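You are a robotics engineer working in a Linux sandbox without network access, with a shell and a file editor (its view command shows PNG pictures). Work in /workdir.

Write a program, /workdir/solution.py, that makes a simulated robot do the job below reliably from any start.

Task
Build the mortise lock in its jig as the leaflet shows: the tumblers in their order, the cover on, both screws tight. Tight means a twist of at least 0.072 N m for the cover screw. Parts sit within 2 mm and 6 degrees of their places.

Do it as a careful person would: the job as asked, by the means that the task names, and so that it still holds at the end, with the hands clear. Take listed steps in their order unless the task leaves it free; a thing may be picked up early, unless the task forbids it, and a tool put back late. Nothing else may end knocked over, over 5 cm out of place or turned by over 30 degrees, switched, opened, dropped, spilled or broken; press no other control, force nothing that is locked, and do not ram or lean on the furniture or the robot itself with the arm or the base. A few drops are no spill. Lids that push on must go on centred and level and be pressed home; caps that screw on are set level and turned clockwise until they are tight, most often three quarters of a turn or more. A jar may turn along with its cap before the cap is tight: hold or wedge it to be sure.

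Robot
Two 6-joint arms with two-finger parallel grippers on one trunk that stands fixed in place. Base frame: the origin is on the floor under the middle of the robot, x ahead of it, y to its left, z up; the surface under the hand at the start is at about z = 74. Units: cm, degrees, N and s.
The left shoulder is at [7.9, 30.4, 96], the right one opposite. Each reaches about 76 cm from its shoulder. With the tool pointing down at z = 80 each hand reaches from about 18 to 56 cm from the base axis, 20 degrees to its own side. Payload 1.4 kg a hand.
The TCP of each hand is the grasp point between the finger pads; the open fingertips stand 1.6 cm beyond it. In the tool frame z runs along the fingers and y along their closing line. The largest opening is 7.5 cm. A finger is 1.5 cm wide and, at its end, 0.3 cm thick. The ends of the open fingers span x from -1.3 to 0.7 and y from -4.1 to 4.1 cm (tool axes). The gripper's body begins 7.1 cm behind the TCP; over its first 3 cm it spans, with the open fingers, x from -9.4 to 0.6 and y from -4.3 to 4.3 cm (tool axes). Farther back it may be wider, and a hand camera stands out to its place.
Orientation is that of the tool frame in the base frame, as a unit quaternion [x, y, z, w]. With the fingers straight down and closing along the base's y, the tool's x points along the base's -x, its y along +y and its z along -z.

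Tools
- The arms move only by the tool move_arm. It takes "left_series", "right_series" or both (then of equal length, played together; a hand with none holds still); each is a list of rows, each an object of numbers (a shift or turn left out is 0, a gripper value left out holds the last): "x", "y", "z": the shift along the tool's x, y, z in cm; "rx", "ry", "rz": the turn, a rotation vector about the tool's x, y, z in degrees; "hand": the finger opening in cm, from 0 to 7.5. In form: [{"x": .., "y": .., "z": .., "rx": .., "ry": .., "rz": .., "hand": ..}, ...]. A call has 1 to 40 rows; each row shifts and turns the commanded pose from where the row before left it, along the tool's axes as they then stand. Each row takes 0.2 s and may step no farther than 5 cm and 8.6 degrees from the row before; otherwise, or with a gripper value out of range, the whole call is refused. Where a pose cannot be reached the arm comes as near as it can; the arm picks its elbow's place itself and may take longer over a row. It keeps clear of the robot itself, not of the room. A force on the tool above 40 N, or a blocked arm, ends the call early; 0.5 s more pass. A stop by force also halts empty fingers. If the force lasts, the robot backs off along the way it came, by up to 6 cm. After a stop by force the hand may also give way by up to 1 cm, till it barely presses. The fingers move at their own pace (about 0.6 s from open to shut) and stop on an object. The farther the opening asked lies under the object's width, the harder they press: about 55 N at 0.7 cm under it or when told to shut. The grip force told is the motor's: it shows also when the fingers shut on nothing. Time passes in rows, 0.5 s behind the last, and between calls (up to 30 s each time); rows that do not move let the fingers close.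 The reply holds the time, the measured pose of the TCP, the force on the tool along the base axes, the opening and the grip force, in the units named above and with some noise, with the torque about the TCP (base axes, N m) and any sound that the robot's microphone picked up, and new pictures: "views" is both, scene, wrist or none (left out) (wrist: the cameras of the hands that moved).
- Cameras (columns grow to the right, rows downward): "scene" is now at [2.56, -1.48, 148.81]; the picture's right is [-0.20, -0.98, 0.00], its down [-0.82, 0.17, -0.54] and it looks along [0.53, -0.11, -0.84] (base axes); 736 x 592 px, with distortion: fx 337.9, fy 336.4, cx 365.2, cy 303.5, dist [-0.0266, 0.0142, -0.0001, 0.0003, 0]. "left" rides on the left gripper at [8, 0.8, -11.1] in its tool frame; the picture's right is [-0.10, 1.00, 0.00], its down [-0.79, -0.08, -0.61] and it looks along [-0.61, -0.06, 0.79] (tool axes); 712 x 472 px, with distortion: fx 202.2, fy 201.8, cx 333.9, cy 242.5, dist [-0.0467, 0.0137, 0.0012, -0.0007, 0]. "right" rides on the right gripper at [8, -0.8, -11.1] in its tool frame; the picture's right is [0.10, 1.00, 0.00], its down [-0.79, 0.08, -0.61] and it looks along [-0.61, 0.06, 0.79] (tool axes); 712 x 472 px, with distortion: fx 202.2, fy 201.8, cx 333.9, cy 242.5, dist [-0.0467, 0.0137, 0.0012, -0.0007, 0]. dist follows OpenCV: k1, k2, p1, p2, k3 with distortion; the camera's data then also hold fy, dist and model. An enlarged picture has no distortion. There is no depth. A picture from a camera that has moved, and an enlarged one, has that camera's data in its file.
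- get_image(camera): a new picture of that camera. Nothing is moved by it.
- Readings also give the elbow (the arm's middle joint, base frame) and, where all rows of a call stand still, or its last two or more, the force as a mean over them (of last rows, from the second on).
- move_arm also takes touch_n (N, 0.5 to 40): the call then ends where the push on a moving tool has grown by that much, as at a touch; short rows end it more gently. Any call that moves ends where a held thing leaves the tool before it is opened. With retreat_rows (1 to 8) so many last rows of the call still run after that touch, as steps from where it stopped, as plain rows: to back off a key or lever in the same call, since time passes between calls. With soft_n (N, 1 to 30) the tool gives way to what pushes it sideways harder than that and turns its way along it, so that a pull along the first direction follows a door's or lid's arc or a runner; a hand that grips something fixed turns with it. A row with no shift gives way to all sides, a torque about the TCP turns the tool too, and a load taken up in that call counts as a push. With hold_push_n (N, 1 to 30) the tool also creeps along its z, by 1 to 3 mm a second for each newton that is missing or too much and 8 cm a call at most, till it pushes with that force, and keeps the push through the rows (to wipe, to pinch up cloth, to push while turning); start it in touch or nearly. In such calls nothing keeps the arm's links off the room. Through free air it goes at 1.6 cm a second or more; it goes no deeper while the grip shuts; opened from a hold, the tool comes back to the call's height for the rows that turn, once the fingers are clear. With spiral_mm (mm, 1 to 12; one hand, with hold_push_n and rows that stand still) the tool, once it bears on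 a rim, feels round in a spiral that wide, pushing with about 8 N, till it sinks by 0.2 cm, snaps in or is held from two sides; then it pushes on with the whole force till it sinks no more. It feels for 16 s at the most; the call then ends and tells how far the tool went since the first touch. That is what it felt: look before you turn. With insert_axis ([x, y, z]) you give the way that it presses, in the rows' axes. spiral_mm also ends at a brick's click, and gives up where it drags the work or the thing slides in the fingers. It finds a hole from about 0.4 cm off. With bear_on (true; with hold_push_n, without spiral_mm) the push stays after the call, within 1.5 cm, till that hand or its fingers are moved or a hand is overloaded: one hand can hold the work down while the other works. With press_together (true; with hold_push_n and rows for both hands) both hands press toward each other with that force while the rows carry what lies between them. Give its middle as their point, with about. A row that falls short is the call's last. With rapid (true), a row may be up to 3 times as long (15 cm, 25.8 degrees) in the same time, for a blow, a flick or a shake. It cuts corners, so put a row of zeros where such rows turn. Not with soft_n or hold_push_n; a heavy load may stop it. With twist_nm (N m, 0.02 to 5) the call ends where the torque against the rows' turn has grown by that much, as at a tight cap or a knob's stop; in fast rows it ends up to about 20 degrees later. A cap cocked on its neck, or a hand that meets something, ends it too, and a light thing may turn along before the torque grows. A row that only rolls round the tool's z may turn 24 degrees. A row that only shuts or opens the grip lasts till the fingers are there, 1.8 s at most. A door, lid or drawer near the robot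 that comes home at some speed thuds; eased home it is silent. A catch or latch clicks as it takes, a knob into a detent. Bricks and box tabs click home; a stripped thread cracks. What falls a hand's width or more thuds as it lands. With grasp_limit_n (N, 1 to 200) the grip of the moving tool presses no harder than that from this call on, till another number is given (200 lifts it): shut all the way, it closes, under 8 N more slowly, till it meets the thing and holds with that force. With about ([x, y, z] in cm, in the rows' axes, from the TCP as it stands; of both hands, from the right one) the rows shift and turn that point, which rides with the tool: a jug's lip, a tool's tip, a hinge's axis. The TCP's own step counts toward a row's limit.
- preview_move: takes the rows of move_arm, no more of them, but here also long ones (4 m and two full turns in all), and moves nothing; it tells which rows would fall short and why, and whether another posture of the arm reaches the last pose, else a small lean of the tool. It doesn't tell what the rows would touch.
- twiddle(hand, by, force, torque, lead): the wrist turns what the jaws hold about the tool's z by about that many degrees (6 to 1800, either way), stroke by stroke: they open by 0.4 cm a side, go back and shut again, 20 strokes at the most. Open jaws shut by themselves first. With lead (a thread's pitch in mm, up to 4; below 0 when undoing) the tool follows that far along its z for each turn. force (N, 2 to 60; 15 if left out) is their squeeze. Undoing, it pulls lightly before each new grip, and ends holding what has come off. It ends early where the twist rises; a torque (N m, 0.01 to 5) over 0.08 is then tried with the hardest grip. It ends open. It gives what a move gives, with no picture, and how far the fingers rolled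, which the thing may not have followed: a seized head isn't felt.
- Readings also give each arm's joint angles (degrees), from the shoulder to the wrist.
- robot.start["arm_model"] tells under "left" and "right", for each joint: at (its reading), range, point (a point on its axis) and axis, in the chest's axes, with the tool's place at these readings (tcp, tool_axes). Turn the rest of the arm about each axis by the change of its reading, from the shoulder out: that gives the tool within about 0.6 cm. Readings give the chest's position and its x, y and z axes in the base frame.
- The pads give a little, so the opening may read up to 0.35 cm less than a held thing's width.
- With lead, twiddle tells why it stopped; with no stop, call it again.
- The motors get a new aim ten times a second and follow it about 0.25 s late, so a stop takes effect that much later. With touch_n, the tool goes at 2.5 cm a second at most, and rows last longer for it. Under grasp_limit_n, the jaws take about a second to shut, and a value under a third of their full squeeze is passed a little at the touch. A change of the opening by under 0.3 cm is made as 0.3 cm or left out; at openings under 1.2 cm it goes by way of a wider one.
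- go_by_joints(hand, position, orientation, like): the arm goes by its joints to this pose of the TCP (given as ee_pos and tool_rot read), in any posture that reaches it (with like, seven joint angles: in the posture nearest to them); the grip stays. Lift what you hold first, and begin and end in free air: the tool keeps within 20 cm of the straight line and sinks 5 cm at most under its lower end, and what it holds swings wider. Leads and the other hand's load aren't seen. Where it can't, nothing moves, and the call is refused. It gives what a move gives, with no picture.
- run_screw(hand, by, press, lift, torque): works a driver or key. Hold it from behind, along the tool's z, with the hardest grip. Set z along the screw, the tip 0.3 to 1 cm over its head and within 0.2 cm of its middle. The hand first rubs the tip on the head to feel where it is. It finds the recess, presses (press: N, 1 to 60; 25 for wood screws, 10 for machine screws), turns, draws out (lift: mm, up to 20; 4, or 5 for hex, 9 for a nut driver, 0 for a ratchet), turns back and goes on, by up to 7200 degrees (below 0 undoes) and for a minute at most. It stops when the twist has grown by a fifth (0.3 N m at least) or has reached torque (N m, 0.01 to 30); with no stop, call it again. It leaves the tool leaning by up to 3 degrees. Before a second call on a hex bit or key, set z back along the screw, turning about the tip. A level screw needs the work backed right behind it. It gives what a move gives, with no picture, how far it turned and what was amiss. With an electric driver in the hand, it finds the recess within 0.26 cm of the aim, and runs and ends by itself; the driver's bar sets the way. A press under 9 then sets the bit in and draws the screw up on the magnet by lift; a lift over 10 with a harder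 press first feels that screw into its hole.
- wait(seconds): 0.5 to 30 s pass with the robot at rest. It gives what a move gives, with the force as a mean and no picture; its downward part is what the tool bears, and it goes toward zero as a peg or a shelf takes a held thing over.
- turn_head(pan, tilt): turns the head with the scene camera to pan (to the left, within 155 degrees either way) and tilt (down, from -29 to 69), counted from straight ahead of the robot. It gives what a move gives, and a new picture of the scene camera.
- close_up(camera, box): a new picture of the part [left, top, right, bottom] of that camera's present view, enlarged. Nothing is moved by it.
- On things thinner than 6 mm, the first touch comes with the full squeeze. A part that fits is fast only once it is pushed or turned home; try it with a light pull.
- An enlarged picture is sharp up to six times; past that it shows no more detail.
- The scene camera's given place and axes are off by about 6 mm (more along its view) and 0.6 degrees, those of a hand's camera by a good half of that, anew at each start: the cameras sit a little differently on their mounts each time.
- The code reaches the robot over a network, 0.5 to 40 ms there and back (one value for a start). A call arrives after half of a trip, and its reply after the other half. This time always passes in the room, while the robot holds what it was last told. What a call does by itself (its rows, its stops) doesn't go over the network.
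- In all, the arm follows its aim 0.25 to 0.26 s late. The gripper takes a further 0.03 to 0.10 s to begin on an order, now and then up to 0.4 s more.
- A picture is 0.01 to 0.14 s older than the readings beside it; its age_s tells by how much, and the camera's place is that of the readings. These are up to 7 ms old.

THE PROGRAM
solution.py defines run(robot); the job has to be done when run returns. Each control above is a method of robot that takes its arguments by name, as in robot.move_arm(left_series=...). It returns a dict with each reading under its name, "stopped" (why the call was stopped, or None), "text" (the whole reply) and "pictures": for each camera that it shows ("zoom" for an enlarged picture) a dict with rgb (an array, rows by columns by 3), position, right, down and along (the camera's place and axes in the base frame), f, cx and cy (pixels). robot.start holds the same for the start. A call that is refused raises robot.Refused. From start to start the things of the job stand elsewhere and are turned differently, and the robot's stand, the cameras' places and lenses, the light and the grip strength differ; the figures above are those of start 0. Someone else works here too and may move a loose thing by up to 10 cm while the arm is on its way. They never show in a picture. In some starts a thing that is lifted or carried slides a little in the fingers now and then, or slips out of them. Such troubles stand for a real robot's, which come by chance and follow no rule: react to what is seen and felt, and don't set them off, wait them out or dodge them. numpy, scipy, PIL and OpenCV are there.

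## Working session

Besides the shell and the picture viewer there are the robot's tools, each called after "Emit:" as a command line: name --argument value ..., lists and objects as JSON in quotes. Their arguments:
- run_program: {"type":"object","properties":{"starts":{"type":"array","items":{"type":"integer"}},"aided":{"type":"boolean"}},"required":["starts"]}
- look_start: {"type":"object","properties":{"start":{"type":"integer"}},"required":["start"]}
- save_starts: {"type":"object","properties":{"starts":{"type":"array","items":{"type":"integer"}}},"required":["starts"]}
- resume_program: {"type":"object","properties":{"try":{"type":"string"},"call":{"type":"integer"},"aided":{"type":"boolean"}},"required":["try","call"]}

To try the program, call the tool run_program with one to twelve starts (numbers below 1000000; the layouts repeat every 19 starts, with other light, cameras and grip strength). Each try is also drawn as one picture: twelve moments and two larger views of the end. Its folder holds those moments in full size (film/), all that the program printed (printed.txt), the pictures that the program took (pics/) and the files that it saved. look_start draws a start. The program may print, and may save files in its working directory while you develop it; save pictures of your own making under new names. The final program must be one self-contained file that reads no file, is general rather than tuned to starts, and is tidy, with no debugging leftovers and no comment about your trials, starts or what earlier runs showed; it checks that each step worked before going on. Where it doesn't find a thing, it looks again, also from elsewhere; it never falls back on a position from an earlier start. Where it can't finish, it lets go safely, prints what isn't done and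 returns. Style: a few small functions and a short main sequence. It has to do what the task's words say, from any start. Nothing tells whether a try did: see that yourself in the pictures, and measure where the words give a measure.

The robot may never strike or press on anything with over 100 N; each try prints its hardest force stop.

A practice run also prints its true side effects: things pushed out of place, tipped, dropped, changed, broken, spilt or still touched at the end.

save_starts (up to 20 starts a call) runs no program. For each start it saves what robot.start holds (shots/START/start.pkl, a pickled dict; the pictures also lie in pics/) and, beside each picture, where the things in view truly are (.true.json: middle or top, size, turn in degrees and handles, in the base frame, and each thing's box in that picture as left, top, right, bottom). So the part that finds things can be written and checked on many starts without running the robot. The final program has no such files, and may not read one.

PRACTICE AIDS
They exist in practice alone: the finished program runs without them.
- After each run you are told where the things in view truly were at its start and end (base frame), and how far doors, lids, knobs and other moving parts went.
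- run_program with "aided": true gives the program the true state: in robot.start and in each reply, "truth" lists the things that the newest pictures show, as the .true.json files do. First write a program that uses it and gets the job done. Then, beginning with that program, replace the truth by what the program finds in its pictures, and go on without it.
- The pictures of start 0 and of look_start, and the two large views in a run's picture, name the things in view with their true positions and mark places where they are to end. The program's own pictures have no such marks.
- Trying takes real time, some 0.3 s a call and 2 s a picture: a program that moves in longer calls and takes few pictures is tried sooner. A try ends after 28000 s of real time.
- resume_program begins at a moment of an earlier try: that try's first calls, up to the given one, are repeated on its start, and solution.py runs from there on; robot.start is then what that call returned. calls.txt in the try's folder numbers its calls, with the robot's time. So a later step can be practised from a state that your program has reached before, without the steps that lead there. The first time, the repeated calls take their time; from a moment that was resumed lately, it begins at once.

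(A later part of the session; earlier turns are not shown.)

```bash
cd /workdir/dev; cat v_hand.py
```

```text
# ---------------------------------------------------------------- picking up

HOVER = 3.5  # how high above a grasp the hand arrives and leaves
LEANS = [np.eye(4)] + [turn(z=a) @ turn(x=lean) @ turn(z=-a) for lean in (10, 20) for a in range(0, 360, 45)]
LEANS += [turn(z=-10), turn(z=10)]


def ease(cell, arm, part, poses, G, widths):
    """How roomy and easy grasps on a part at these poses are for the arm; -inf where they won't do."""
    ground = carry(poses, part.shape.points)[..., 2].min(initial=np.inf) - part.raised
    layout = (poses @ G).shape[:-2]
    tools, widths = (poses @ G).reshape(-1, 4, 4), np.broadcast_to(widths, layout).ravel()
    q, merit, i = np.full((len(tools), 6), np.nan), np.full(len(tools), -np.inf), tools[:, 2, 2] < (0.1 if part.shape is DRIVER else -0.25)
    if i.any():
        q[i] = arm.joints_for(tools[i])
    i = np.flatnonzero(np.isfinite(q).all(1))
    if len(i):
        high = arm.joints_for(shift(z=max(HOVER, part.entry + 1.2)) @ tools[i], q[i])
        balls, obstacles = arm.balls(q[i], widths[i], False), cell.obstacles(part, ground)
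        thin = balls[0, :, 3] < 0.5
        fingers, rest = clearance(obstacles, balls[:, thin], 0.35), clearance(obstacles, balls[:, ~thin], 2.5)
        strain = sum((1 - np.minimum(p - arm.chain.low, arm.chain.high - p) / 12).clip(0).sum(1) for p in (q[i], high))
        strain += (75 - q[i, 2]).clip(0) / 12  # a stretched arm lands less surely
        merit[i] = np.where((fingers > -0.06) & (rest > 0) & np.isfinite(strain), 5 * fingers + 0.8 * rest - strain - 2 * tools[i, 2, 2], -np.inf)
    return merit.reshape(layout)


def ease_of_taking(cell, arm, part):
    """ease for each grasp of a part where it lies: more if the hand already hovers over it, less if its like has failed."""
    G, widths, ranks = part.grasps

    def like(other):
        return np.abs(as_six(inv(other) @ G) / np.repeat([4, 14], 3)).max(1) < 1
    leaning = 0.6 * like(inv(part.pose) @ shift(z=-HOVER) @ arm.tool()) - 1.2 * sum(map(like, part.flops))
    blind = cell.behind_stand(part.middle, shift(z=HOVER) @ part.pose @ G @ arm.eye)
    return ease(cell, arm, part, part.pose, G, widths + part.opening) - 0.5 * ranks + leaning - 10 * blind


def ease_of_seating(cell, arm, part):
    """ease for each grasp of a part at the seat that suits it best."""
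    G, widths, ranks = part.grasps
    merit, i = np.full(len(G), -np.inf), ranks < SPARE
    merit[i] = ease(cell, arm, part, cell.seats(part)[:, None], G[i], widths[i] + 0.4).max(0)
    return merit


def choose_grasp(cell, part, goals, least=-np.inf, spare=False):
    """The best arm, grasp, width and goal for taking a part from where it lies to a goal of at least that ease; or None."""
    G, widths, ranks = part.grasps
    best, plan = -np.inf, None
    for arm in cell.arms:
        here = np.where((spare | (ranks < SPARE)) & ((goals[0] @ G)[:, 2, 2] < -0.4), ease_of_taking(cell, arm, part), -np.inf)
        i = np.argsort(-here)[:min(np.isfinite(here).sum(), 4000 // len(goals))]
        there = ease(cell, arm, part, goals[:, None], G[i], widths[i] + 0.4) if len(i) else here[:1]
        merit = np.where(there > least, there + here[i], -np.inf) if len(i) else there
        if merit.max() > best:
            goal, k = np.unravel_index(merit.argmax(), merit.shape)
            best, plan = merit.max(), (arm, G[i[k]], widths[i[k]], goals[goal])
    return plan


def free_places(cell, part, down):
    """Poses in which a part would lie on the bare mat with that direction down, in no order."""
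    low, high = part.shape.corners.min(0), part.shape.corners.max(0)
    footprint = np.array([(*p, 0) for p in product(*np.linspace(low, high, 7).T[:2], (low[2], high[2]))])
    bare = cv2.distanceTransform(cv2.medianBlur(cell.top.colours['mat'].astype(np.uint8), 3), cv2.DIST_L2, 3)
    attitudes = np.array([lying(part.shape, turn(z=yaw) @ standing_on(down / norm(down)), 0, 0, TABLE) for yaw in range(0, 360, 20)])
    poses = np.vstack([shift(x, y) @ attitudes for x, y in product(range(24, 60, 3), range(-66, 56, 3))])
    poses = np.random.default_rng(len(part.flops)).permutation(poses)[:4000]
    spots = carry(poses, footprint)
    pixels = cell.top.pixels(spots[..., :3]).clip(0, cell.top.size - 1).astype(int)
    even = bare[pixels[..., 1], pixels[..., 0]].min(1) > 2.2 * cell.top.scale(cell.lock[:3, 3])
    return poses[even][clearance(cell.things(but=part), spots[even], 4.0) > 3]


def choose_stopover(cell, part, places, worths):
    """Like choose_grasp, with a place from which the part can best be taken on; worths rates each arm's grasps for that."""
    G, widths, _ = part.grasps
    places = places[:400]
    onward = np.full(len(places), -np.inf)
    for arm, worth in zip(cell.arms, worths):
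        if np.isfinite(worth).any() and len(places):
            i = np.random.default_rng(0).choice(np.flatnonzero(np.isfinite(worth)), (len(places), 10))
            onward = np.maximum(onward, (worth[i] + ease(cell, arm, part, places[:, None], G[i], widths[i] + part.opening)).max(1))
    order = np.argsort(-onward)[:np.isfinite(onward).sum()]
    return next(filter(None, (choose_grasp(cell, part, places[order[k:k + 15]], spare=True) for k in range(0, len(order), 15))), None)


def choose_relay(cell, part, least=-np.inf):
    """A move to a place on the bench from which the part can be taken to a seat with at least that ease."""
    eases = np.array([ease_of_seating(cell, arm, part) for arm in cell.arms])
    worths = np.where(eases > least + 0.2, 2 * eases - part.grasps[2], -np.inf)
    return choose_stopover(cell, part, free_places(cell, part, part.bases[0]), worths)


def choose_righting(cell, part):
    """A move that lets a part that has tumbled tip onto a better base, or else brings it to where that can be done."""
    G, now = part.grasps[0], -part.pose[2, :3]
    better = [base for base in part.bases if base[2] < now[2] - 0.5 and base @ now > -0.5]
    for lean, base in product((0.25, 0.5), better):
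        places = free_places(cell, part, base + lean * now)[:60]
        plan = len(places) and choose_grasp(cell, part, places, spare=True)
        if plan:
            return plan
    fitting = np.any([G[:, :3, 2] @ (base + now) > 0.96 * norm(base + now) for base in better + [now] * (not better)], 0)
    return choose_stopover(cell, part, free_places(cell, part, now), [np.where(fitting, 0, -np.inf)] * 2)


def choose_move(cell, part):
    """The next move that brings a part towards a seat. A detour over the bench is worth it for an easier hold there."""
    if not part.upright:
        return choose_righting(cell, part)
    best = max(ease_of_seating(cell, arm, part).max() for arm in cell.arms)
    for least in best - 1.7, best - 3.2, -np.inf:
        plan = choose_grasp(cell, part, cell.seats(part), least) or choose_relay(cell, part, least)
        if plan:
            return plan


def refine(views, shape, T, frame, slack, blockers, reach=0.3, turns=(np.eye(4),)):
    """A shape's pose near T, or near a turn of it, that fits the views best; and how well it does."""
    M, quality = locate(views, [(shape, T)], frame, slack, blockers, reach, turns, 6)
    return M @ T, quality


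def best_guess(views, shape, guesses, slack, blockers, turns, least):
    """Of the poses refined from several guesses, the one that accounts for the most edges; None if it fits less well than least."""
    def merit(T, quality):
        return (quality - 0.45) * sum(len(visible_edges(view, [(shape, T)], blockers)[0]) for view in views)
    fits = [refine(views, shape, T, shift(*apply(T, shape.middle)), slack, blockers, turns=turns) for T in guesses]
    T, quality = max(fits, default=(None, 0), key=lambda f: merit(*f))
    return T if quality > least else None


def guess_by_colour(cell, view, part, point, radius, level):
    """The few likeliest poses of a part within radius of a point in a hand camera's view."""
    (x, y, _), r = point, radius + 2
    top = overhead([view], x - r, x + r, y - r, y + r, np.clip(150 / radius, 14, 35))
    masks = {name: mask & top.rgb.any(2) for name, mask in top.colours.items()}
    others = [*cell.arms[0].hand()[:2], *cell.arms[1].hand()[:2], *cell.things(but=part), *cell.rests * (part.shape is SCREW)]
    masks = without(top, masks, [(LOCK, cell.lock)], fade=not cell.over_lock(point))
    masks = without(top, masks, [(shape, T) for shape, T in others if shape is not LOCK and norm(T[:2, 3] - point[:2]) < r + 60])
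    found = sightings(top, masks, part, level, part.tumbled)
    if not part.tumbled and not (found and found[0][0] > SURE):
        found = sightings(top, masks, part, level, True)
    say('  guesses',['%.2f'%f[0] for f in found[:5]]) # DEBUG
    return [T for score, T in found[:4] if score > max(found[0][0] - 0.2, LIKELY)]


def grounded(cell, view, shape, T):
    """A lying shape's pose, moved along the line of sight till it rests on the mat or on a board."""
    middle = apply(T, shape.middle)
    x, y = cell.top.pixels(middle).astype(int).clip(20)
    level = TABLE if cell.top.colours['mat'][y - 20:y + 20, x - 20:x + 20].sum() > 600 else BOARD
    return shift(*view.on_level(view.pixels(middle), middle[2] + level - apply(T, shape.corners)[:, 2].min()) - middle) @ T


def spot_on_bench(cell, arm, part, point, reach):
    """A part's pose within reach of a point on the bench, or None. The longer it is sought, the less well it need fit."""
    view = arm.look(point, part.shape.radius + reach)
    guesses = guess_by_colour(cell, view, part, point, part.shape.radius + reach, part.level)
    if guesses and part.pose is not None and alike(part.shape, part.pose, guesses[0], 2, 181) and not alike(part.shape, part.pose, guesses[0], 2, 15):
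        guesses.append(shift(*apply(guesses[0], part.shape.middle) - part.middle) @ part.pose)
    if part.shape in (SCREW, SPRING):  # the lean and the height of a round thing cannot be told from one side
        guesses = [grounded(cell, view, part.shape, T) for T in guesses[:1]]
        return best_guess([view], part.looks, guesses, (1, 1, 0.02, 0.5, 0.5, 10), arm.hand(), LEANS[:1], 0.5)
    return best_guess([view], part.shape, guesses, (1, 1, 0.3, 6, 6, 10), arm.hand(), LEANS, max(0.72 - 0.1 * len(part.decoys), 0.5))


def spot_in_lock(cell, arm, part, point, reach):
    """A part's pose within reach of a point in the lock, as both cameras see it, or None."""
    radius, level = part.shape.radius + reach, cell.lock[2, 3] + (1.8 if cell.cover.done else 0.5)
    post_observer(cell, arm, arm.q, point + box(-1, 1, -1, 1, 0, 1))
    views, blockers, slack = watch(cell, watchers(arm, part.shape), point, radius), cell.blockers(but=part), (1, 1, 1, 8, 8, 10)
    fallen = lying(part.shape, standing_on(part.bases[0]), *point[:2], level)
    guesses = [cell.seats(part)[0], refine(views, part.looks, fallen, shift(*point), slack, blockers, reach, turned()[::2])[0],
               *[part.pose] * (part.pose is not None), *guess_by_colour(cell, views[0], part, point, radius, level)]
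    T = best_guess(views, part.shape, guesses, slack, blockers, LEANS, 0.5)
    if T is not None and cell.over_lock(apply(T, part.shape.middle)) and -0.4 < apply(T, part.shape.middle)[2] - level < 2.8:
        return T


def spot(cell, arm, part, point, reach):
    """Look for a part within reach of a point. Notes its pose, and tells whether it is there."""
    T = (spot_in_lock if cell.over_lock(point) else spot_on_bench)(cell, arm, part, point, reach)
    if T is not None:
        part.pose = T
        part.tumbled |= not part.upright
        note_if_seated(cell, part)
    return T is not None


def look_down_on(cell, point):
    """Bring the nearer hand's camera over a point; returns its arm, or None if there is no room."""
    arm = cell.arms[int(point[1] < 0)]
    q = viewpoints(cell, arm, point, (20, 26), 2.0, arm.other.body(arm.other.parked))
    if len(q):
        sights = (arm.tool(q) @ arm.eye)[:, :3, 3] - point
        travel(cell, arm, q[np.argmin(np.linalg.norm(sights[:, :2], axis=1))], hand=7.5)
        return arm


def search_for(cell, part):
    """Look for a part with the head, then all over the bench with the hands."""
    take_stock(cell)
    for point in np.array([*[cell.lock[:3, 3]] * (part.origin is not None), *product((21, 40, 58), range(-55, 46, 20), [BOARD])]):
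        arm = part.pose is None and look_down_on(cell, point)
        if arm:
            spot(cell, arm, part, point, 11)
    if part.pose is None:
        raise Setback('the %s is not to be seen' % part.name)


def approach(cell, part, choose):
    """Bring a hand over a loose part, looking until the plan that choose makes for it is settled. Returns that plan."""
    plan, planned_for, seen, trouble = None, None, False, 'cannot be made out'
    for looks in range(5):
        if looks < 2 or not plan or not alike(part.shape, planned_for, part.pose, 1, 10):
            plan, planned_for = choose(cell, part), part.pose
        if plan:
            arm, G, width, _ = plan
            hover = shift(z=HOVER) @ part.pose @ G
            if seen and alike(PALM, hover, arm.tool(), 4, 20):
                return plan
            travel(cell, arm, arm.joints_for(hover), hand=min(width + 4, 7.5))
        else:
            arm = not seen and look_down_on(cell, part.middle)
        seen = arm and any(spot(cell, arm, part, part.middle, reach) for reach in (2.5, 11))
        if part.done:
            return None
        if not seen:
            trouble = 'is not where it was' if arm else 'cannot be reached'
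            break
    part.decoys, part.pose = part.decoys + [part.pose], None
    raise Setback('the %s %s' % (part.name, trouble))


def feel_for_screw(arm, part, G):
    """Touch the ground beside a screw, and put the screw on that level along the line on which it was seen."""
    head = apply(part.pose, [0, 0, 1.56])
    sight = head - (arm.tool() @ arm.eye)[:3, 3]
    arm.move(shift(z=1.0) @ part.pose @ G)
    arm.press(sink=1.9)
    ground = min(apply(T, shape.corners)[:, 2].min() for shape, T in arm.hand()[:2]) - 0.05
    say('  ground',ground,head[2]) # DEBUG
    part.pose = shift(*sight * (ground + 0.42 - head[2]) / sight[2]) @ part.pose
    arm.move(shift(z=1.6) @ part.pose @ G)


def grasp(cell, arm, part, G, width, goal):
    """Close on a part from above and lift it. A screw that is caught askew is only good for laying down elsewhere."""
    depth = 0.05
    if part.shape is SCREW and not cell.over_lock(part.middle):
        feel_for_screw(arm, part, G)
        depth = -0.25
    arm.move(shift(z=1.6) @ part.pose @ G, hand=width + part.opening)
    arm.settle(shift(z=1.4) @ part.pose @ G, 0.1, 0.3)
    for _ in range(3):
        arm.move(shift(z=depth) @ part.pose @ G)
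        if depth - 0.14 < (arm.tool() - part.pose @ G)[2, 3] < 0.19:
            break
    say('  at grasp',((arm.tool()-part.pose@G)@PINCH)[:3,3]) # DEBUG
    arm.grip(0, part.squeeze)
    square = arm.width > max(width - 0.4, 0.15)
    if arm.width > width + 0.2 or not (square or part.shape is SCREW and arm.width > 0.2):
        part.flops, part.decoys = part.flops + [G], part.decoys + [part.pose]
        arm.grip(max(width, arm.width) + part.opening)
        arm.lift(HOVER)
        raise Setback('the fingers did not close on the %s' % part.name)
    arm.load, part.origin, part.goal = [(part.shape, inv(G))], part.pose, goal if square else None
    part.pose, part.level = None, TABLE + 0.25
    arm.lift(HOVER)
    if square:
        check_load(cell, arm, part, [arm.look(*load_view(arm))], turns=(0, -10, 10))


def load_view(arm):
    """The middle of what an arm holds, and the radius that takes it in."""
    (shape, held), = arm.load
    return apply(arm.tool() @ held, shape.middle), shape.radius + 0.6


def check_load(cell, arm, part, views, turns=(0,), slack=(0.15, 0.05, 0.15, 2, 5, 3)):
    """Note how the part now sits in the fingers, and return its pose."""
    tool = arm.tool()
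    leans = [turn(*tool[:3, 1] * angle) for angle in turns]
    blockers = [(shape, T) for shape, T in cell.blockers() if shape is not part.shape or T is part.pose]
    T, quality = refine(views, part.shape, tool @ arm.load[0][1], tool @ PINCH, slack, blockers, 0.4, leans)
    if quality < 0.4 or arm.width < 0.2:
        raise Setback('the %s is not in the fingers' % part.name)
    arm.load = [(part.shape, inv(tool) @ T)]
    return T


# ---------------------------------------------------------------- putting in

def tool_for(arm, pose, height=0.0):
    """The tool pose that has the arm's load this high over a pose."""
    return shift(z=height) @ pose @ inv(arm.load[0][1])


def post_observer(cell, arm, q, marks, eye=None):
    """Bring the other camera to where it sees these points past the arm at q, from another side than eye or the arm's own."""
    other, point, body = arm.other, marks.mean(0), arm.body(q)
    options = viewpoints(cell, other, point, (17, 21, 26, 32, 39), 1.0, body + arm.body())
    eyes = (other.tool(options) @ other.eye)[:, :3, 3]
    sights, own = eyes - point, ((arm.tool(q) @ arm.eye)[:3, 3] if eye is None else eye) - point
    seen = np.mean([~np.any([shape.hides(apply(inv(T), eyes), apply(inv(T), mark)) for shape, T in body[:7] + cell.things()], 0)
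                    for mark in marks], 0)
    distance = np.linalg.norm(sights, axis=1)
    worth = seen * np.linalg.norm(np.cross(sights, own), axis=1) * (0.3 + (sights[:, 2] / distance).clip(0, 0.65)) / distance ** 1.7
    for goal in options[np.argsort(-worth * np.where((options == other.q).all(1), 1.25, 1))]:
        if (goal == other.q).all():
            return
        stops = route(cell, other, goal, arm.body())
        if stops is not None:
            return other.glide(*stops, hand=7.5)
    raise Setback('the %s camera finds no place to watch from' % other.side)


def watch(cell, arms, point, radius):
    """What these arms' cameras see of a place in the lock."""
    views = []
    for arm in arms:
        view, quality = view_of_lock(cell, arm, point, max(radius, 3.8))
        if quality < 0.5:
            view, quality = view_of_lock(cell, arm, point, max(radius, 6), 2.5)
        if quality < 0.45:
            raise Setback('the %s camera has lost the lock' % arm.side)
        arm.nudge(view.pose @ inv(arm.eye))
        views.append(view)
    return views


def watchers(arm, shape):
    """The arms whose cameras see both the lock and a thing at this arm's hand; the cover hides the lock from its own."""
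    return [arm.other] if shape is COVER else [arm, arm.other]


def sight_load(cell, arm, part):
    return check_load(cell, arm, part, watch(cell, watchers(arm, part.shape), *load_view(arm)))


def seated(part, T, seat, height, angle, share=1.0):
    """Whether a part at T is over its seat, within this height of it, this angle and this share of its blur."""
    miss = apply(T, part.shape.middle) - apply(seat, part.shape.middle)
    return norm(miss[:2]) < share * part.blur and -0.45 < miss[2] < height and norm(rotvec(T @ inv(seat))) < angle


def note_if_seated(cell, part):
    """Count a part that lies loose as done if its pose is that of its seat. A screw may still lean in its hole."""
    seat = min(cell.seats(part), key=lambda T: norm(rotvec(inv(T) @ part.pose)))
    if part.shape is SCREW:
        tip, head = apply(inv(seat) @ part.pose, [(0, 0, 0), RECESS])
        done = norm(tip[:2]) < 0.3 and norm(head[:2]) < 0.5 and -0.5 < tip[2] < 0.5
    else:
        done = seated(part, part.pose, seat, 0.22, 12 if part.shape is SPRING else 5.5)
    say('  noted',done,as_six(inv(seat)@part.pose)) # DEBUG
    if done:
        part.pose, part.done = seat, True


def try_entry(cell, arm, part, seat):
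    """One go at lining the held part up and pressing it in; where it hangs or lies off centre, it is pushed on sideways."""
    if clearance(cell.obstacles(part), arm.balls(arm.reach(tool_for(arm, seat, part.drop)), loaded=False)) < -0.12:
        part.goal = None
        raise Setback('the %s sits badly in the fingers' % part.name)
    arm.settle(tool_for(arm, seat, part.entry), 0.15, 0.2, above=0.35)
    sight_load(cell, arm, part)
    arm.settle(tool_for(arm, seat, part.entry), 0.07, 0.17, above=0.35, tries=8)
    sink, height, aside = (arm.tool() - tool_for(arm, seat, part.entry - 0.05))[2, 3], part.entry, np.zeros(2)
    for _ in range(5):
        arm.press((tool_for(arm, seat, max(height - 0.6, 0)), (*aside, -1)), (tool_for(arm, seat), (*aside, -part.push)), sink=sink)
        T = sight_load(cell, arm, part)
        down, miss = seated(part, T, seat, part.drop, 10), (T - seat)[:3, 3]
        if down and seated(part, T, seat, part.drop, 10, 0.6) or norm(miss[:2]) > 0.2 * part.push:
            break
        way = -0.23 * part.push * miss[:2] / max(norm(miss[:2]), 0.07)
        sink, height, aside = 0, miss[2], way + aside * (aside @ way > 0)
    if not down:
        arm.move(tool_for(arm, seat, part.entry + 1.0))
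    return down


def let_go(arm, part, opening):
    arm.follow([arm.q])
    arm.grip(arm.width + opening)
    part.pose, part.goal, arm.load = arm.tool() @ arm.load[0][1], None, []
    arm.lift(HOVER)


def put_down(cell, arm, part, place):
    travel(cell, arm, arm.joints_for(tool_for(arm, place, HOVER), spare=3))
    arm.move(tool_for(arm, place, 0.5))
    arm.press((tool_for(arm, place), (0, 0, -1)), sink=0.7)
    let_go(arm, part, part.opening)
    part.level = apply(place, part.shape.corners)[:, 2].min()


def set_aside(cell, arm, part):
    """Lay the held part on a near free place, on its base or just as it hangs; a plate goes back to where it came from."""
    held = arm.load[0][1]
    part.flops.append(inv(held))
    choices = [free_places(cell, part, down) for down in (part.bases[0], -(arm.tool() @ held)[2, :3])]
    for places in [part.origin[None]] * (part.raised > 0 and not cell.over_lock(part.origin[:3, 3])) + choices:
        merit = ease(cell, arm, part, places, inv(held), arm.width + 0.4) - np.linalg.norm((places - arm.tool())[:, :3, 3], axis=1) / 20
        if np.isfinite(merit).any():
            return put_down(cell, arm, part, places[np.argmax(merit)])
    put_down(cell, arm, part, part.origin)


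def put_in(cell, arm, part, seat):
    """Line the held part up over its seat under both cameras, lower it in, let go and check that it sits."""
    high, low = (arm.joints_for(tool_for(arm, seat, part.entry + h), spare=3) for h in (2.5, 0.3))
    travel(cell, arm, high)
    marks = part.shape.corners[np.linspace(0, len(part.shape.corners) - 1, 12).astype(int)]
    post_observer(cell, arm, low, np.vstack([apply(shift(z=h) @ seat, marks) for h in (0.1, part.entry + 0.3)]))
    sight_load(cell, arm, part)
    if not any(try_entry(cell, arm, part, seat) for _ in range(5)):
        part.goal = None
        raise Setback('the %s does not go in' % part.name)
    let_go(arm, part, 0.6)
    views = watch(cell, watchers(arm, part.shape), part.middle, part.shape.radius + 0.6)
    slack = (0.03, 0.2, 0.2, 0.5, 2, 3) if part.shape is SPRING else (0.2, 0.2, 0.2, 3, 3, 5)
    T, quality = refine(views, part.shape, seat, seat @ shift(*part.shape.middle), slack, cell.blockers(but=part))
    if quality > 0.4:
        part.pose = T
        note_if_seated(cell, part)
    if not part.done and not spot(cell, arm, part, part.middle, 2.5):
        part.pose = None
    if not part.done:
        raise Setback('the %s does not sit right' % part.name)
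```

```bash
cd /workdir/dev; cat v_arm.py v_cell.py
```

```text
# ---------------------------------------------------------------- the arms

PLAY = np.array([0.25, 0.9, 0.2, 0.15, 0.2, 0.15])  # how far friction makes each joint trail its command
TAKE_UP = np.array([1, 10, 3, 1, 1, 1])  # how much of that builds up for each degree that it turns
GIVE = np.array([0.5, 0.75, 0.75, 4.6, 4.6, 4.6])  # how many degrees each joint yields to 1 N m
RUN_UP = np.array([0.7, -2, -1, 1.3, 1.3, 1.3])
TUCKED = np.array([0, 0, 95, 80, 90, 0])
BERTH = 4.5  # the gap that the arms keep between them, to begin with
# What an arm's readings miss: joint offsets, give per N m, the gripper's seat, the shoulder's place.
USUAL_ERRORS = np.r_[np.zeros(6), 0, 0.08, 0.03, 0.45, 0.2, 0, np.zeros(9)]
ERROR_SPREAD = np.r_[np.full(6, 2.0), 0.01, 0.04, 0.05, 0.3, 0.3, 0.01, np.full(3, 0.1), np.full(3, 0.3), 2, 2, 0.2]


class Arm:
    """One arm with its camera. Poses are true ones, as far as the arm's errors are known."""

    def __init__(self, robot, side):
        self.robot, self.side, self.lens = robot, side, robot.start['pictures'][side]
        self.chain = Chain(robot.start['arm_model'][side], np.array(robot.start['chest position']))
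        self.read(robot.start)
        self.command, self.errors, self.fixes = self.q, USUAL_ERRORS, []
        self.eye = self.mount = inv(self.chain.pose(self.q)) @ camera_pose(self.lens)
        self.parked = TUCKED + np.eye(6)[0] * np.sign(self.chain.points[0, 1]) * 80
        _, shoulder, elbow, wrist, motor, _ = self.chain.points
        lines = np.linspace(shoulder, elbow, 6)[1:], np.linspace(elbow, wrist, 6), np.array([motor, motor - 3 * self.chain.axes[4]])
        self.limbs = [np.insert(line, 3, radius, 1) for line, radius in zip(lines, (4.5, 4.5, 3.7))]
        self.shells = [Shape(np.vstack([box(-r, r, -r, r, -r, r) * 0.88 + p for *p, r in limb[[0, -1]]])) for limb in self.limbs]
        self.load = []  # the shape in the fingers, with its pose in the tool frame
        self.unborne = 0  # how much of its weight the joints have yet to take up
        self.other, self.berth = None, BERTH

    def read(self, reply):
        T = shift(*reply[self.side + '_ee_pos'])
        T[:3, :3] = Rotation.from_quat(reply[self.side + '_tool_rot']).as_matrix()
        self.take_pose(T, self.chain.angles(reply[self.side + '_joint angles']))
        self.width = reply[self.side + '_gripper_width']

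    def take_pose(self, T, coarse):
        """Note the joint angles for a reading of the tool's pose, which is finer than theirs."""
        fine = self.chain.solve(T, coarse, 8)
        self.q = fine if np.isfinite(fine).all() else coarse

    def drive(self, rows, **options):
        """Play rows. Both arms take in the readings, for an arm at rest creeps too."""
        self.reply = self.robot.move_arm(**{self.side + '_series': rows}, **options)
        self.read(self.reply)
        self.other.read(self.reply)

    @property
    def tip(self):
        """The point that is steered with care: the pinch of the fingers, or the bit of a held driver."""
        return next((held @ TIP for shape, held in self.load if shape is DRIVER), PINCH)

    def bend(self, q, errors):
        return errors[:6] + errors[6:12] * self.chain.torques(q)

    def links(self, q=None, errors=None):
        q, errors = self.q if q is None else q, self.errors if errors is None else errors
        return shift(*errors[18:]) @ self.chain.links(q + self.bend(q, errors))

    def tool_at(self, links, errors=None):
        return links[..., 5, :, :] @ self.chain.tool @ as_pose((self.errors if errors is None else errors)[12:18])

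    def tool(self, q=None, errors=None):
        return self.tool_at(self.links(q, errors), errors)

    def joints_for(self, T, near=None, spare=0):
        q = self.chain.solve(shift(*-self.errors[18:]) @ T @ inv(as_pose(self.errors[12:18])), near, spare)
        return q - self.bend(q - self.bend(q, self.errors), self.errors)

    def learn(self, seen):
        """Take in that the tool is now seen at this pose, and explain all such sightings by the arm's errors."""
        self.fixes.append((self.q, inv(seen)))
        q, undo = map(np.array, zip(*self.fixes))

        def misfit(x):
            miss = as_six(undo @ self.tool(q, USUAL_ERRORS + x * ERROR_SPREAD)) / np.repeat([0.08, 0.2], 3)
            return np.r_[(miss / (1 + miss ** 2 / 9) ** 0.25).ravel(), x]
        self.errors = USUAL_ERRORS + least_squares(misfit, (self.errors - USUAL_ERRORS) / ERROR_SPREAD, ftol=1e-4).x * ERROR_SPREAD

    def nudge(self, seen):
        """Take in where the fingertips are seen, for the moves near here."""
        self.errors = self.errors + np.r_[np.zeros(18), ((seen - self.tool()) @ PINCH)[:3, 3]]

    def hand(self, T=None):
        """The gripper's shapes, placed."""
        T = self.tool() if T is None else T
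        return [(FINGERS[0], T @ shift(y=self.width / 2)), (FINGERS[1], T @ shift(y=-self.width / 2)), (PALM, T)]

    def body(self, q=None):
        """All of the arm's shapes and its load, placed."""
        links = self.links(q)
        T = self.tool_at(links)
        return [*self.hand(T), (CAMERA, T), *zip(self.shells, links[1:]), *[(shape, T @ held) for shape, held in self.load]]

    def balls(self, q, width=None, loaded=True):
        """The gripper, the limbs and the load as balls, for each of a stack of joint angles."""
        links = self.links(q)
        T, limbs = self.tool_at(links), [carry(links[..., k, :, :], limb) for k, limb in enumerate(self.limbs, 1)]
        load = [carry(T @ held, shape.points) for shape, held in self.load * loaded]
        return np.concatenate([carry(T, gripper_balls(self.width if width is None else width)), *limbs, *load], -2)

    def follow(self, path, hand=None, touching=False, **options):
        """Lead the joints through path, a row for each entry, commanding them ahead by their play."""
        lead, last, rows = np.clip(self.command - self.q, -PLAY, PLAY), self.q, []
        for q in path:
            lead, last = np.clip(lead + TAKE_UP * (q - last), -PLAY, PLAY), q
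            rows += self.rows(self.command, q + lead)
            self.command = q + lead
        if hand is not None:
            rows[0]['hand'] = float(hand)
        for i in range(0, len(rows), 40):
            self.drive(rows[i:i + 40], **options)
            crowded = 'meet the other arm' in self.reply['text']
            if crowded or self.reply['stopped']:
                say('  BLOCKED',self.reply['text'][:700]) # DEBUG
                self.command, self.berth = self.q, self.berth + 1.5 * crowded
                raise Blocked('the %s arm was stopped: %s' % (self.side, self.reply['stopped'] or 'the other one is near'))
        if not touching:
            self.command = self.q + lead

    def rows(self, a, b):
        step = as_six(inv(self.chain.pose(a)) @ self.chain.pose(b))
        if norm(step[:3]) > 4.8 or norm(step[3:]) > 8.3 or np.abs(b - a).max() > 10:
            return self.rows(a, (a + b) / 2) + self.rows((a + b) / 2, b)
        return [dict(zip(('x', 'y', 'z', 'rx', 'ry', 'rz'), map(float, step)))]

    def glide(self, *stops, pace=3.5, **options):
        """Go through joint angles in turn, easing out of the start and into the end; pace is in cm a row."""
        stops = np.array([self.q, *stops])
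        fine = np.vstack([np.linspace(a, b, 12, endpoint=False) for a, b in zip(stops, stops[1:])] + [stops[-1]])
        T = self.chain.pose(fine)
        steps = as_six(inv(T[:-1]) @ T[1:])
        way = np.r_[0, np.cumsum(np.maximum(np.linalg.norm(steps[:, :3], axis=1), np.linalg.norm(steps[:, 3:], axis=1) / 1.8))]
        t = np.linspace(0, 1, int(1.25 * way[-1] / pace) + 3)[1:]
        t = way[-1] * (t + t * t * (3 - 2 * t)) / 2
        self.follow(np.stack([np.interp(t, way, joint) for joint in fine.T], 1), **options)

    def reach(self, T):
        q = self.joints_for(T, self.q, 4.5)
        if not np.isfinite(q).all():
            raise Setback('the %s arm cannot reach there' % self.side)
        return q

    def move(self, T, pace=1.0, **options):
        """A short, nearly straight move of the tool."""
        self.glide(self.reach(T), pace=pace, **options)

    def lift(self, height, **options):
        """Straight up or, where the joints don't allow that, up by the shoulder alone."""
        q = self.joints_for(shift(z=height) @ self.tool(), self.q, 4.5)
        self.glide(q if np.isfinite(q).all() else self.q + np.eye(6)[1] * height / self.levers()[1, 2], pace=1.0, **options)

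    def levers(self):
        """How the tip moves for a degree of each joint."""
        T, axes, points = self.chain.joints(self.q)
        return np.radians(np.cross(axes, (T @ self.tip)[:3, 3] - points))

    def settle(self, T, sideways, upright, above=0.0, tries=6):
        """Come to rest with the tip this near to a pose, or above it on the arc along which the shoulder lowers it there.

        The joints stick, so each try begins with a run-up that leaves their friction the same. Tells whether it got there.
        """
        for gain in [1] + [0.55] * (tries - 1) + [0]:
            miss, arc = ((T - self.tool()) @ self.tip)[:3, 3], self.levers()[1]
            aside = miss[:2] - (above > 0) * arc[:2] * miss[2] / arc[2]
            if not gain or norm(aside) < sideways and abs(miss[2] + above) < upright and norm(rotvec(inv(T) @ self.tool())) < 1.2:
                return norm(aside) < 2 * sideways
            goal = self.q + gain * (self.reach(shift(*arc * above / arc[2]) @ T) - self.q)
            self.follow(goal + np.outer([1, 1, 0.7, 0.45, 0.25, 0.1, 0], RUN_UP))

    def press(self, *stages, sink=0.0):
        """Sink by the shoulder alone, then aim at each pose in turn while pushing with the force that goes with it."""
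        levers = self.levers()
        stops = [self.q - np.eye(6)[1] * sink / levers[1, 2]]
        stops += [self.reach(T) + GIVE * np.degrees(levers @ force) / 100 for T, force in stages]
        ramps = [np.linspace(a, b, 5)[1:] for a, b in zip(stops, stops[1:])]
        self.follow(np.vstack([np.linspace(self.q, stops[0], int(abs(sink) / 0.65) + 2)[1:], stops[0], *ramps]), touching=True)

    def bear(self, weight):
        """Have the joints carry that much more weight at the tip from now on."""
        self.press((self.tool(), (0, 0, weight)))
        self.command = self.q

    def grip(self, width, force=200):
        self.drive([{'hand': float(width)}], grasp_limit_n=force)

    def look(self, point, radius):
        """An enlarged picture of what lies within radius of a point."""
        frame = frame_around(self.lens, apply(inv(self.tool() @ self.eye), point), radius)
        picture = self.robot.close_up(camera=self.side, box=frame)['pictures']['zoom']
        self.take_pose(camera_pose(picture) @ inv(self.mount), self.q)
        return View(picture, self.tool() @ self.eye)


class Setback(Exception):
    """A step did not come off."""


class Blocked(Setback):
    """An arm was stopped on its way, and has gone slack."""


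def gripper_balls(width):
    return BALLS[:, :4] + np.multiply.outer(width, np.outer(BALLS[:, 4], [0, 1, 0, 0]))


def frame_around(lens, point, radius):
    """The part of a camera's picture that shows the surroundings of a point given in its own frame."""
    flat, size = point[:2] / max(point[2], 1), np.array(lens['rgb'].shape[1::-1])
    flat = flat * np.polyval([lens['dist'][1], lens['dist'][0], 1], min(flat @ flat, 3))
    half = size / 2 / np.clip(size[1] / 2 * point[2] / radius / lens['f'], 1.1, 6)
    middle = np.clip(flat * lens['f'] + [lens['cx'], lens['cy']], half, size - half)
    return [int(v) for v in np.r_[middle - half, middle + half]]


# ---------------------------------------------------------------- the bench and getting about on it

class Cell:
    """The two arms and what is known of the bench. Places count from where the head saw the lock."""

    def __init__(self, robot):
        self.robot, self.arms, self.parts = robot, (Arm(robot, 'left'), Arm(robot, 'right')), kit()
        self.lock = self.leaflet = self.rack = self.top = None
        self.stand = np.eye(4)
        self.driver = Part('driver', DRIVER, shift(z=15.6), 6.65, driver_grips(), [(0, 0, -1)], opening=3.3)
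        self.cover, self.screws, self.rests = self.parts[-3], self.parts[-2:], []
        self.arms[0].other, self.arms[1].other = self.arms[::-1]

    def things(self, but=None):
        """The placed shapes of all that stands on the bench."""
        placed = [(LOCK, self.lock), (LEAFLET, self.leaflet), (RACK, self.rack),
                  *[(p.shape, p.pose) for p in [*self.parts, self.driver] if p is not but]]
        return [(shape, T) for shape, T in placed if T is not None]

    def seats(self, part):
        return self.lock @ part.seat @ part.same

    def over_lock(self, point):
        return (np.abs(apply(inv(self.lock), point)[:2]) < (6, 10)).all()

    def behind_stand(self, point, cameras):
        """For each of some camera poses, whether the robot's own stand hides the surroundings of a point from it."""
        return STAND.hides(apply(inv(self.stand), cameras[:, :3, 3]), apply(inv(self.stand), point - [1, 0, 0]))

    def obstacles(self, but=None, ground=TABLE):
        return [(STAND, self.stand), (TABLETOP, shift(z=min(ground, BOARD + 0.3))), *self.rests, *self.things(but)]

    def blockers(self, but=None):
        """All that may hide a part from a camera."""
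        return [(shape, T) for shape, T in self.things(but) + self.arms[0].body() + self.arms[1].body()
                if but is None or T is not but.pose]


def room(cell, arm, q, others):
    """How clear of the bench's things, and with a wider berth of the other arm's shapes, the arm is at each q."""
    balls, berth = arm.balls(q), max(arm.berth, arm.other.berth)
    return np.minimum(clearance(cell.obstacles(), balls, 4.0), clearance(others, balls, berth + 4) - berth)


def exits(arm, q):
    """Ways out of a posture towards the tucked one, each with its cost and two stops."""
    inward, T = np.array([0, 1, 1, 1, 1, 0]), arm.tool(q)
    backed = arm.joints_for(np.array([shift(z=6) @ T, T @ shift(z=-9)]), q, 4.5)
    return [(cost + share, p, p + share * inward * (TUCKED - p))
            for cost, p, shares in [(0, q, (0, 0.2, 0.5, 1)), *[(0.8, p, (0.3, 1)) for p in backed if np.isfinite(p).all()]]
            for share in shares]


def route(cell, arm, goal, others):
    """Stops that lead the arm to the goal, drawn in no more than the things in the way call for; or None.

    A load stays over the bench if there is a way for that.
    """
    second_best = None
    for (_, *out), (_, *back) in sorted(product(exits(arm, arm.q), exits(arm, goal)), key=lambda ways: ways[0][0] + ways[1][0]):
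        stops = np.array([arm.q, *out, *back[::-1], goal])
        path = np.vstack([np.linspace(p, q, int(np.abs(q - p).max() / 3) + 2) for p, q in zip(stops, stops[1:])])
        tips = arm.tool(path)[:, :3, 3]
        overhang = arm.load and tips[:, 0].min() < min(tips[0, 0], tips[-1, 0], cell.lock[0, 3] - 19) - 1
        if overhang and second_best is not None:
            continue
        balls = arm.balls(path)
        gaps, apart = clearance(cell.obstacles(), balls, 3.0), clearance(others, balls, max(arm.berth, arm.other.berth) + 1.5)
        needed = np.min([gaps[k] - 0.3 + 0.1 * np.linalg.norm(tips - tips[k], axis=1) for k in (0, -1)], 0)
        if (gaps >= np.minimum(needed, 2.5)).all() and apart.min() > min(apart[0], apart[-1]) - 1:
            if not overhang:
                return stops[1:]
            second_best = stops[1:]
    return second_best


def travel(cell, arm, goal, hand=None):
    """Take the arm to these joint angles; the other arm makes way if it has to."""
    other = arm.other
    if not np.isfinite(goal).all():
        raise Setback('the %s arm cannot reach there' % arm.side)
    stops = route(cell, arm, goal, other.body()) if room(cell, arm, goal, other.body()) > 0 else None
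    if stops is None:
        away = route(cell, other, other.parked, arm.body())
        if away is not None:
            other.glide(*away)
        stops = route(cell, arm, goal, other.body())
    if stops is None:
        raise Setback('the %s arm finds no free way' % arm.side)
    arm.glide(*stops, hand=hand)
    if np.abs(arm.q - goal).max() > 3:
        arm.glide(goal)


def park(cell):
    for arm in cell.arms:
        if np.abs(arm.q - arm.parked).max() > 5:
            travel(cell, arm, arm.parked)


def viewpoints(cell, arm, point, distances, margin, others):
    """Joint angles at which the arm is clear of everything and its camera has the point in view beyond the fingers."""
    spots = np.array([apply(arm.eye, d * np.array([u, v, 1]) / norm([u, v, 1]))
                      for u, v, d in product((-0.6, 0, 0.6), (-0.7, -0.35), distances)])
    T = np.array([tool_pose(point, yaw, tilt) for yaw, tilt in product(range(-150, 151, 20), range(-15, 61, 15))])
    q = arm.joints_for((T[:, None] @ np.array([shift(*-spot) for spot in spots])).reshape(-1, 4, 4))
    q = np.vstack([arm.q, q[np.isfinite(q).all(1)]])
    seen = apply(inv(arm.tool() @ arm.eye), point)
    good = np.r_[abs(seen[0]) < 0.8 * seen[2] and -0.85 < seen[1] / seen[2] < -0.25, np.ones(len(q) - 1, bool)]
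    return q[good & (room(cell, arm, q, others) > margin) & ~cell.behind_stand(point, arm.tool(q) @ arm.eye)]


def find_fixtures(cell, masks):
    """Note where the survey shows the lock, which is screwed down, and the leaflet and the driver's rack, which are not."""
    for name, shape in ('lock', LOCK), ('leaflet', LEAFLET_FOOT), ('rack', RACK_BLOCK):
        if name != 'lock' or cell.lock is None:
            found = detect(cell.top, masks, shape, turned(most=60), TABLE, (1, 1, 0.01, 0.05, 0.05, 10))
            if found and found[0][0] > 0.8:
                setattr(cell, name, found[0][1])
        if getattr(cell, name) is None:
            raise Setback('the %s is not to be seen' % name)
    if not any(shape is DRIVER for arm in cell.arms for shape, _ in arm.load):
        cell.driver.pose = cell.rack @ cell.driver.seat


def take_stock(cell):
    """Survey the bench with the head, and note where the fixtures and the loose parts are: the plain ones first."""
    park(cell)
    top = cell.top = survey(cell.robot)
    masks = on_table(top)
    find_fixtures(cell, masks)
    loose = sorted((p for p in cell.parts if not p.done), key=lambda p: -p.shape.radius)
    for part in loose:
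        part.pose = None
    known = [*cell.things(), (OUT_OF_REACH, shift(z=TABLE))]
    for screws, (least, rim) in product((False, True), ((SURE, 8), (SURE, 3), (SURE - 0.15, 8), (LIKELY, 3))):
        free = without(top, masks, known, rim)
        if screws:
            cell.rests = white_rests(top, without(top, masks, known, 8))
            free = without(top, free, cell.rests, 4)
        for part in [p for p in loose if p.pose is None and (p.shape is SCREW) == screws]:
            found = sightings(top, free, part, part.level, part.tumbled or least == LIKELY)
            if found and found[0][0] > least:
                say('  stock',part.name,'%.2f'%found[0][0]) if least<SURE else 0 # DEBUG
                part.pose = found[0][1]
                free, masks = (without(top, m, [(part.shape, part.pose)]) for m in (free, masks))


def view_of_lock(cell, arm, point, radius, reach=0.0):
    """A picture near the lock whose camera pose is set right by the lock in it, and how well the lock was found."""
    view, lock = arm.look(point, radius), [(LOCK, cell.lock), *[(COVER, cell.cover.pose)] * cell.cover.done]
    blockers = [(shape, T) for shape, T in cell.blockers() if shape not in dict(lock)]
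    scope = dict(rolls=range(-6, 7, 2), zooms=np.arange(0.88, 1.13, 0.04)) if reach else {}
    M, quality = locate([view], lock, shift(*point), np.repeat([0.2 + reach / 2, 0.3 + reach], 3), blockers, reach + 0.6,
                        spread=4 + 2 * reach, **scope)
    view.pose = inv(M) @ view.pose
    return view, quality


def find_fingers(arm):
    """Correct the camera's place on the hand by how it sees the open fingers."""
    T = arm.tool()
    view = arm.look(T[:3, 3], 4.5)
    fits = [locate([view], arm.hand()[:2], T, np.full(6, 0.5), (), 1.0, spread=6, zooms=(zoom,)) for zoom in np.arange(0.91, 1.1, 0.03)]
    M, quality = max(fits, key=lambda f: f[1])
    if quality < 0.25:
        raise Setback('the %s camera does not see its fingers' % arm.side)
    arm.eye = inv(M @ T) @ view.pose


def calibrate(cell, arm):
    """Learn the arm's errors from looks at the lock in postures as unlike as can be."""
    middle, other = cell.lock[:3, 3], arm.other
    q = viewpoints(cell, arm, middle, (23, 28), 3.9, other.body(other.parked))
    q = q[(arm.tool(q) @ arm.eye)[:, 2, 3] > middle[2] + 17]
    apart = -np.abs(q - np.median(q, 0)).sum(1)
    for k in range(9):
        goal = q[np.argmax(apart)]
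        apart = np.minimum(apart if k else np.inf, np.linalg.norm((q - goal) * [3, 2, 2, 2, 1.5, 0.7], axis=1))
        travel(cell, arm, goal, hand=6)
        if k == 0:
            find_fingers(arm)
        view, quality = view_of_lock(cell, arm, middle, 12, 2 if arm.fixes else 6)
        if quality > 0.6:
            arm.learn(view.pose @ inv(arm.eye))
        if len(arm.fixes) == 7:
            break
    if len(arm.fixes) < 4:
        raise Setback('the %s camera does not find the lock' % arm.side)
    cell.stand = shift(*np.mean([(inv(undo) - a.chain.pose(q))[:3, 3] for a in cell.arms for q, undo in a.fixes], 0))
```

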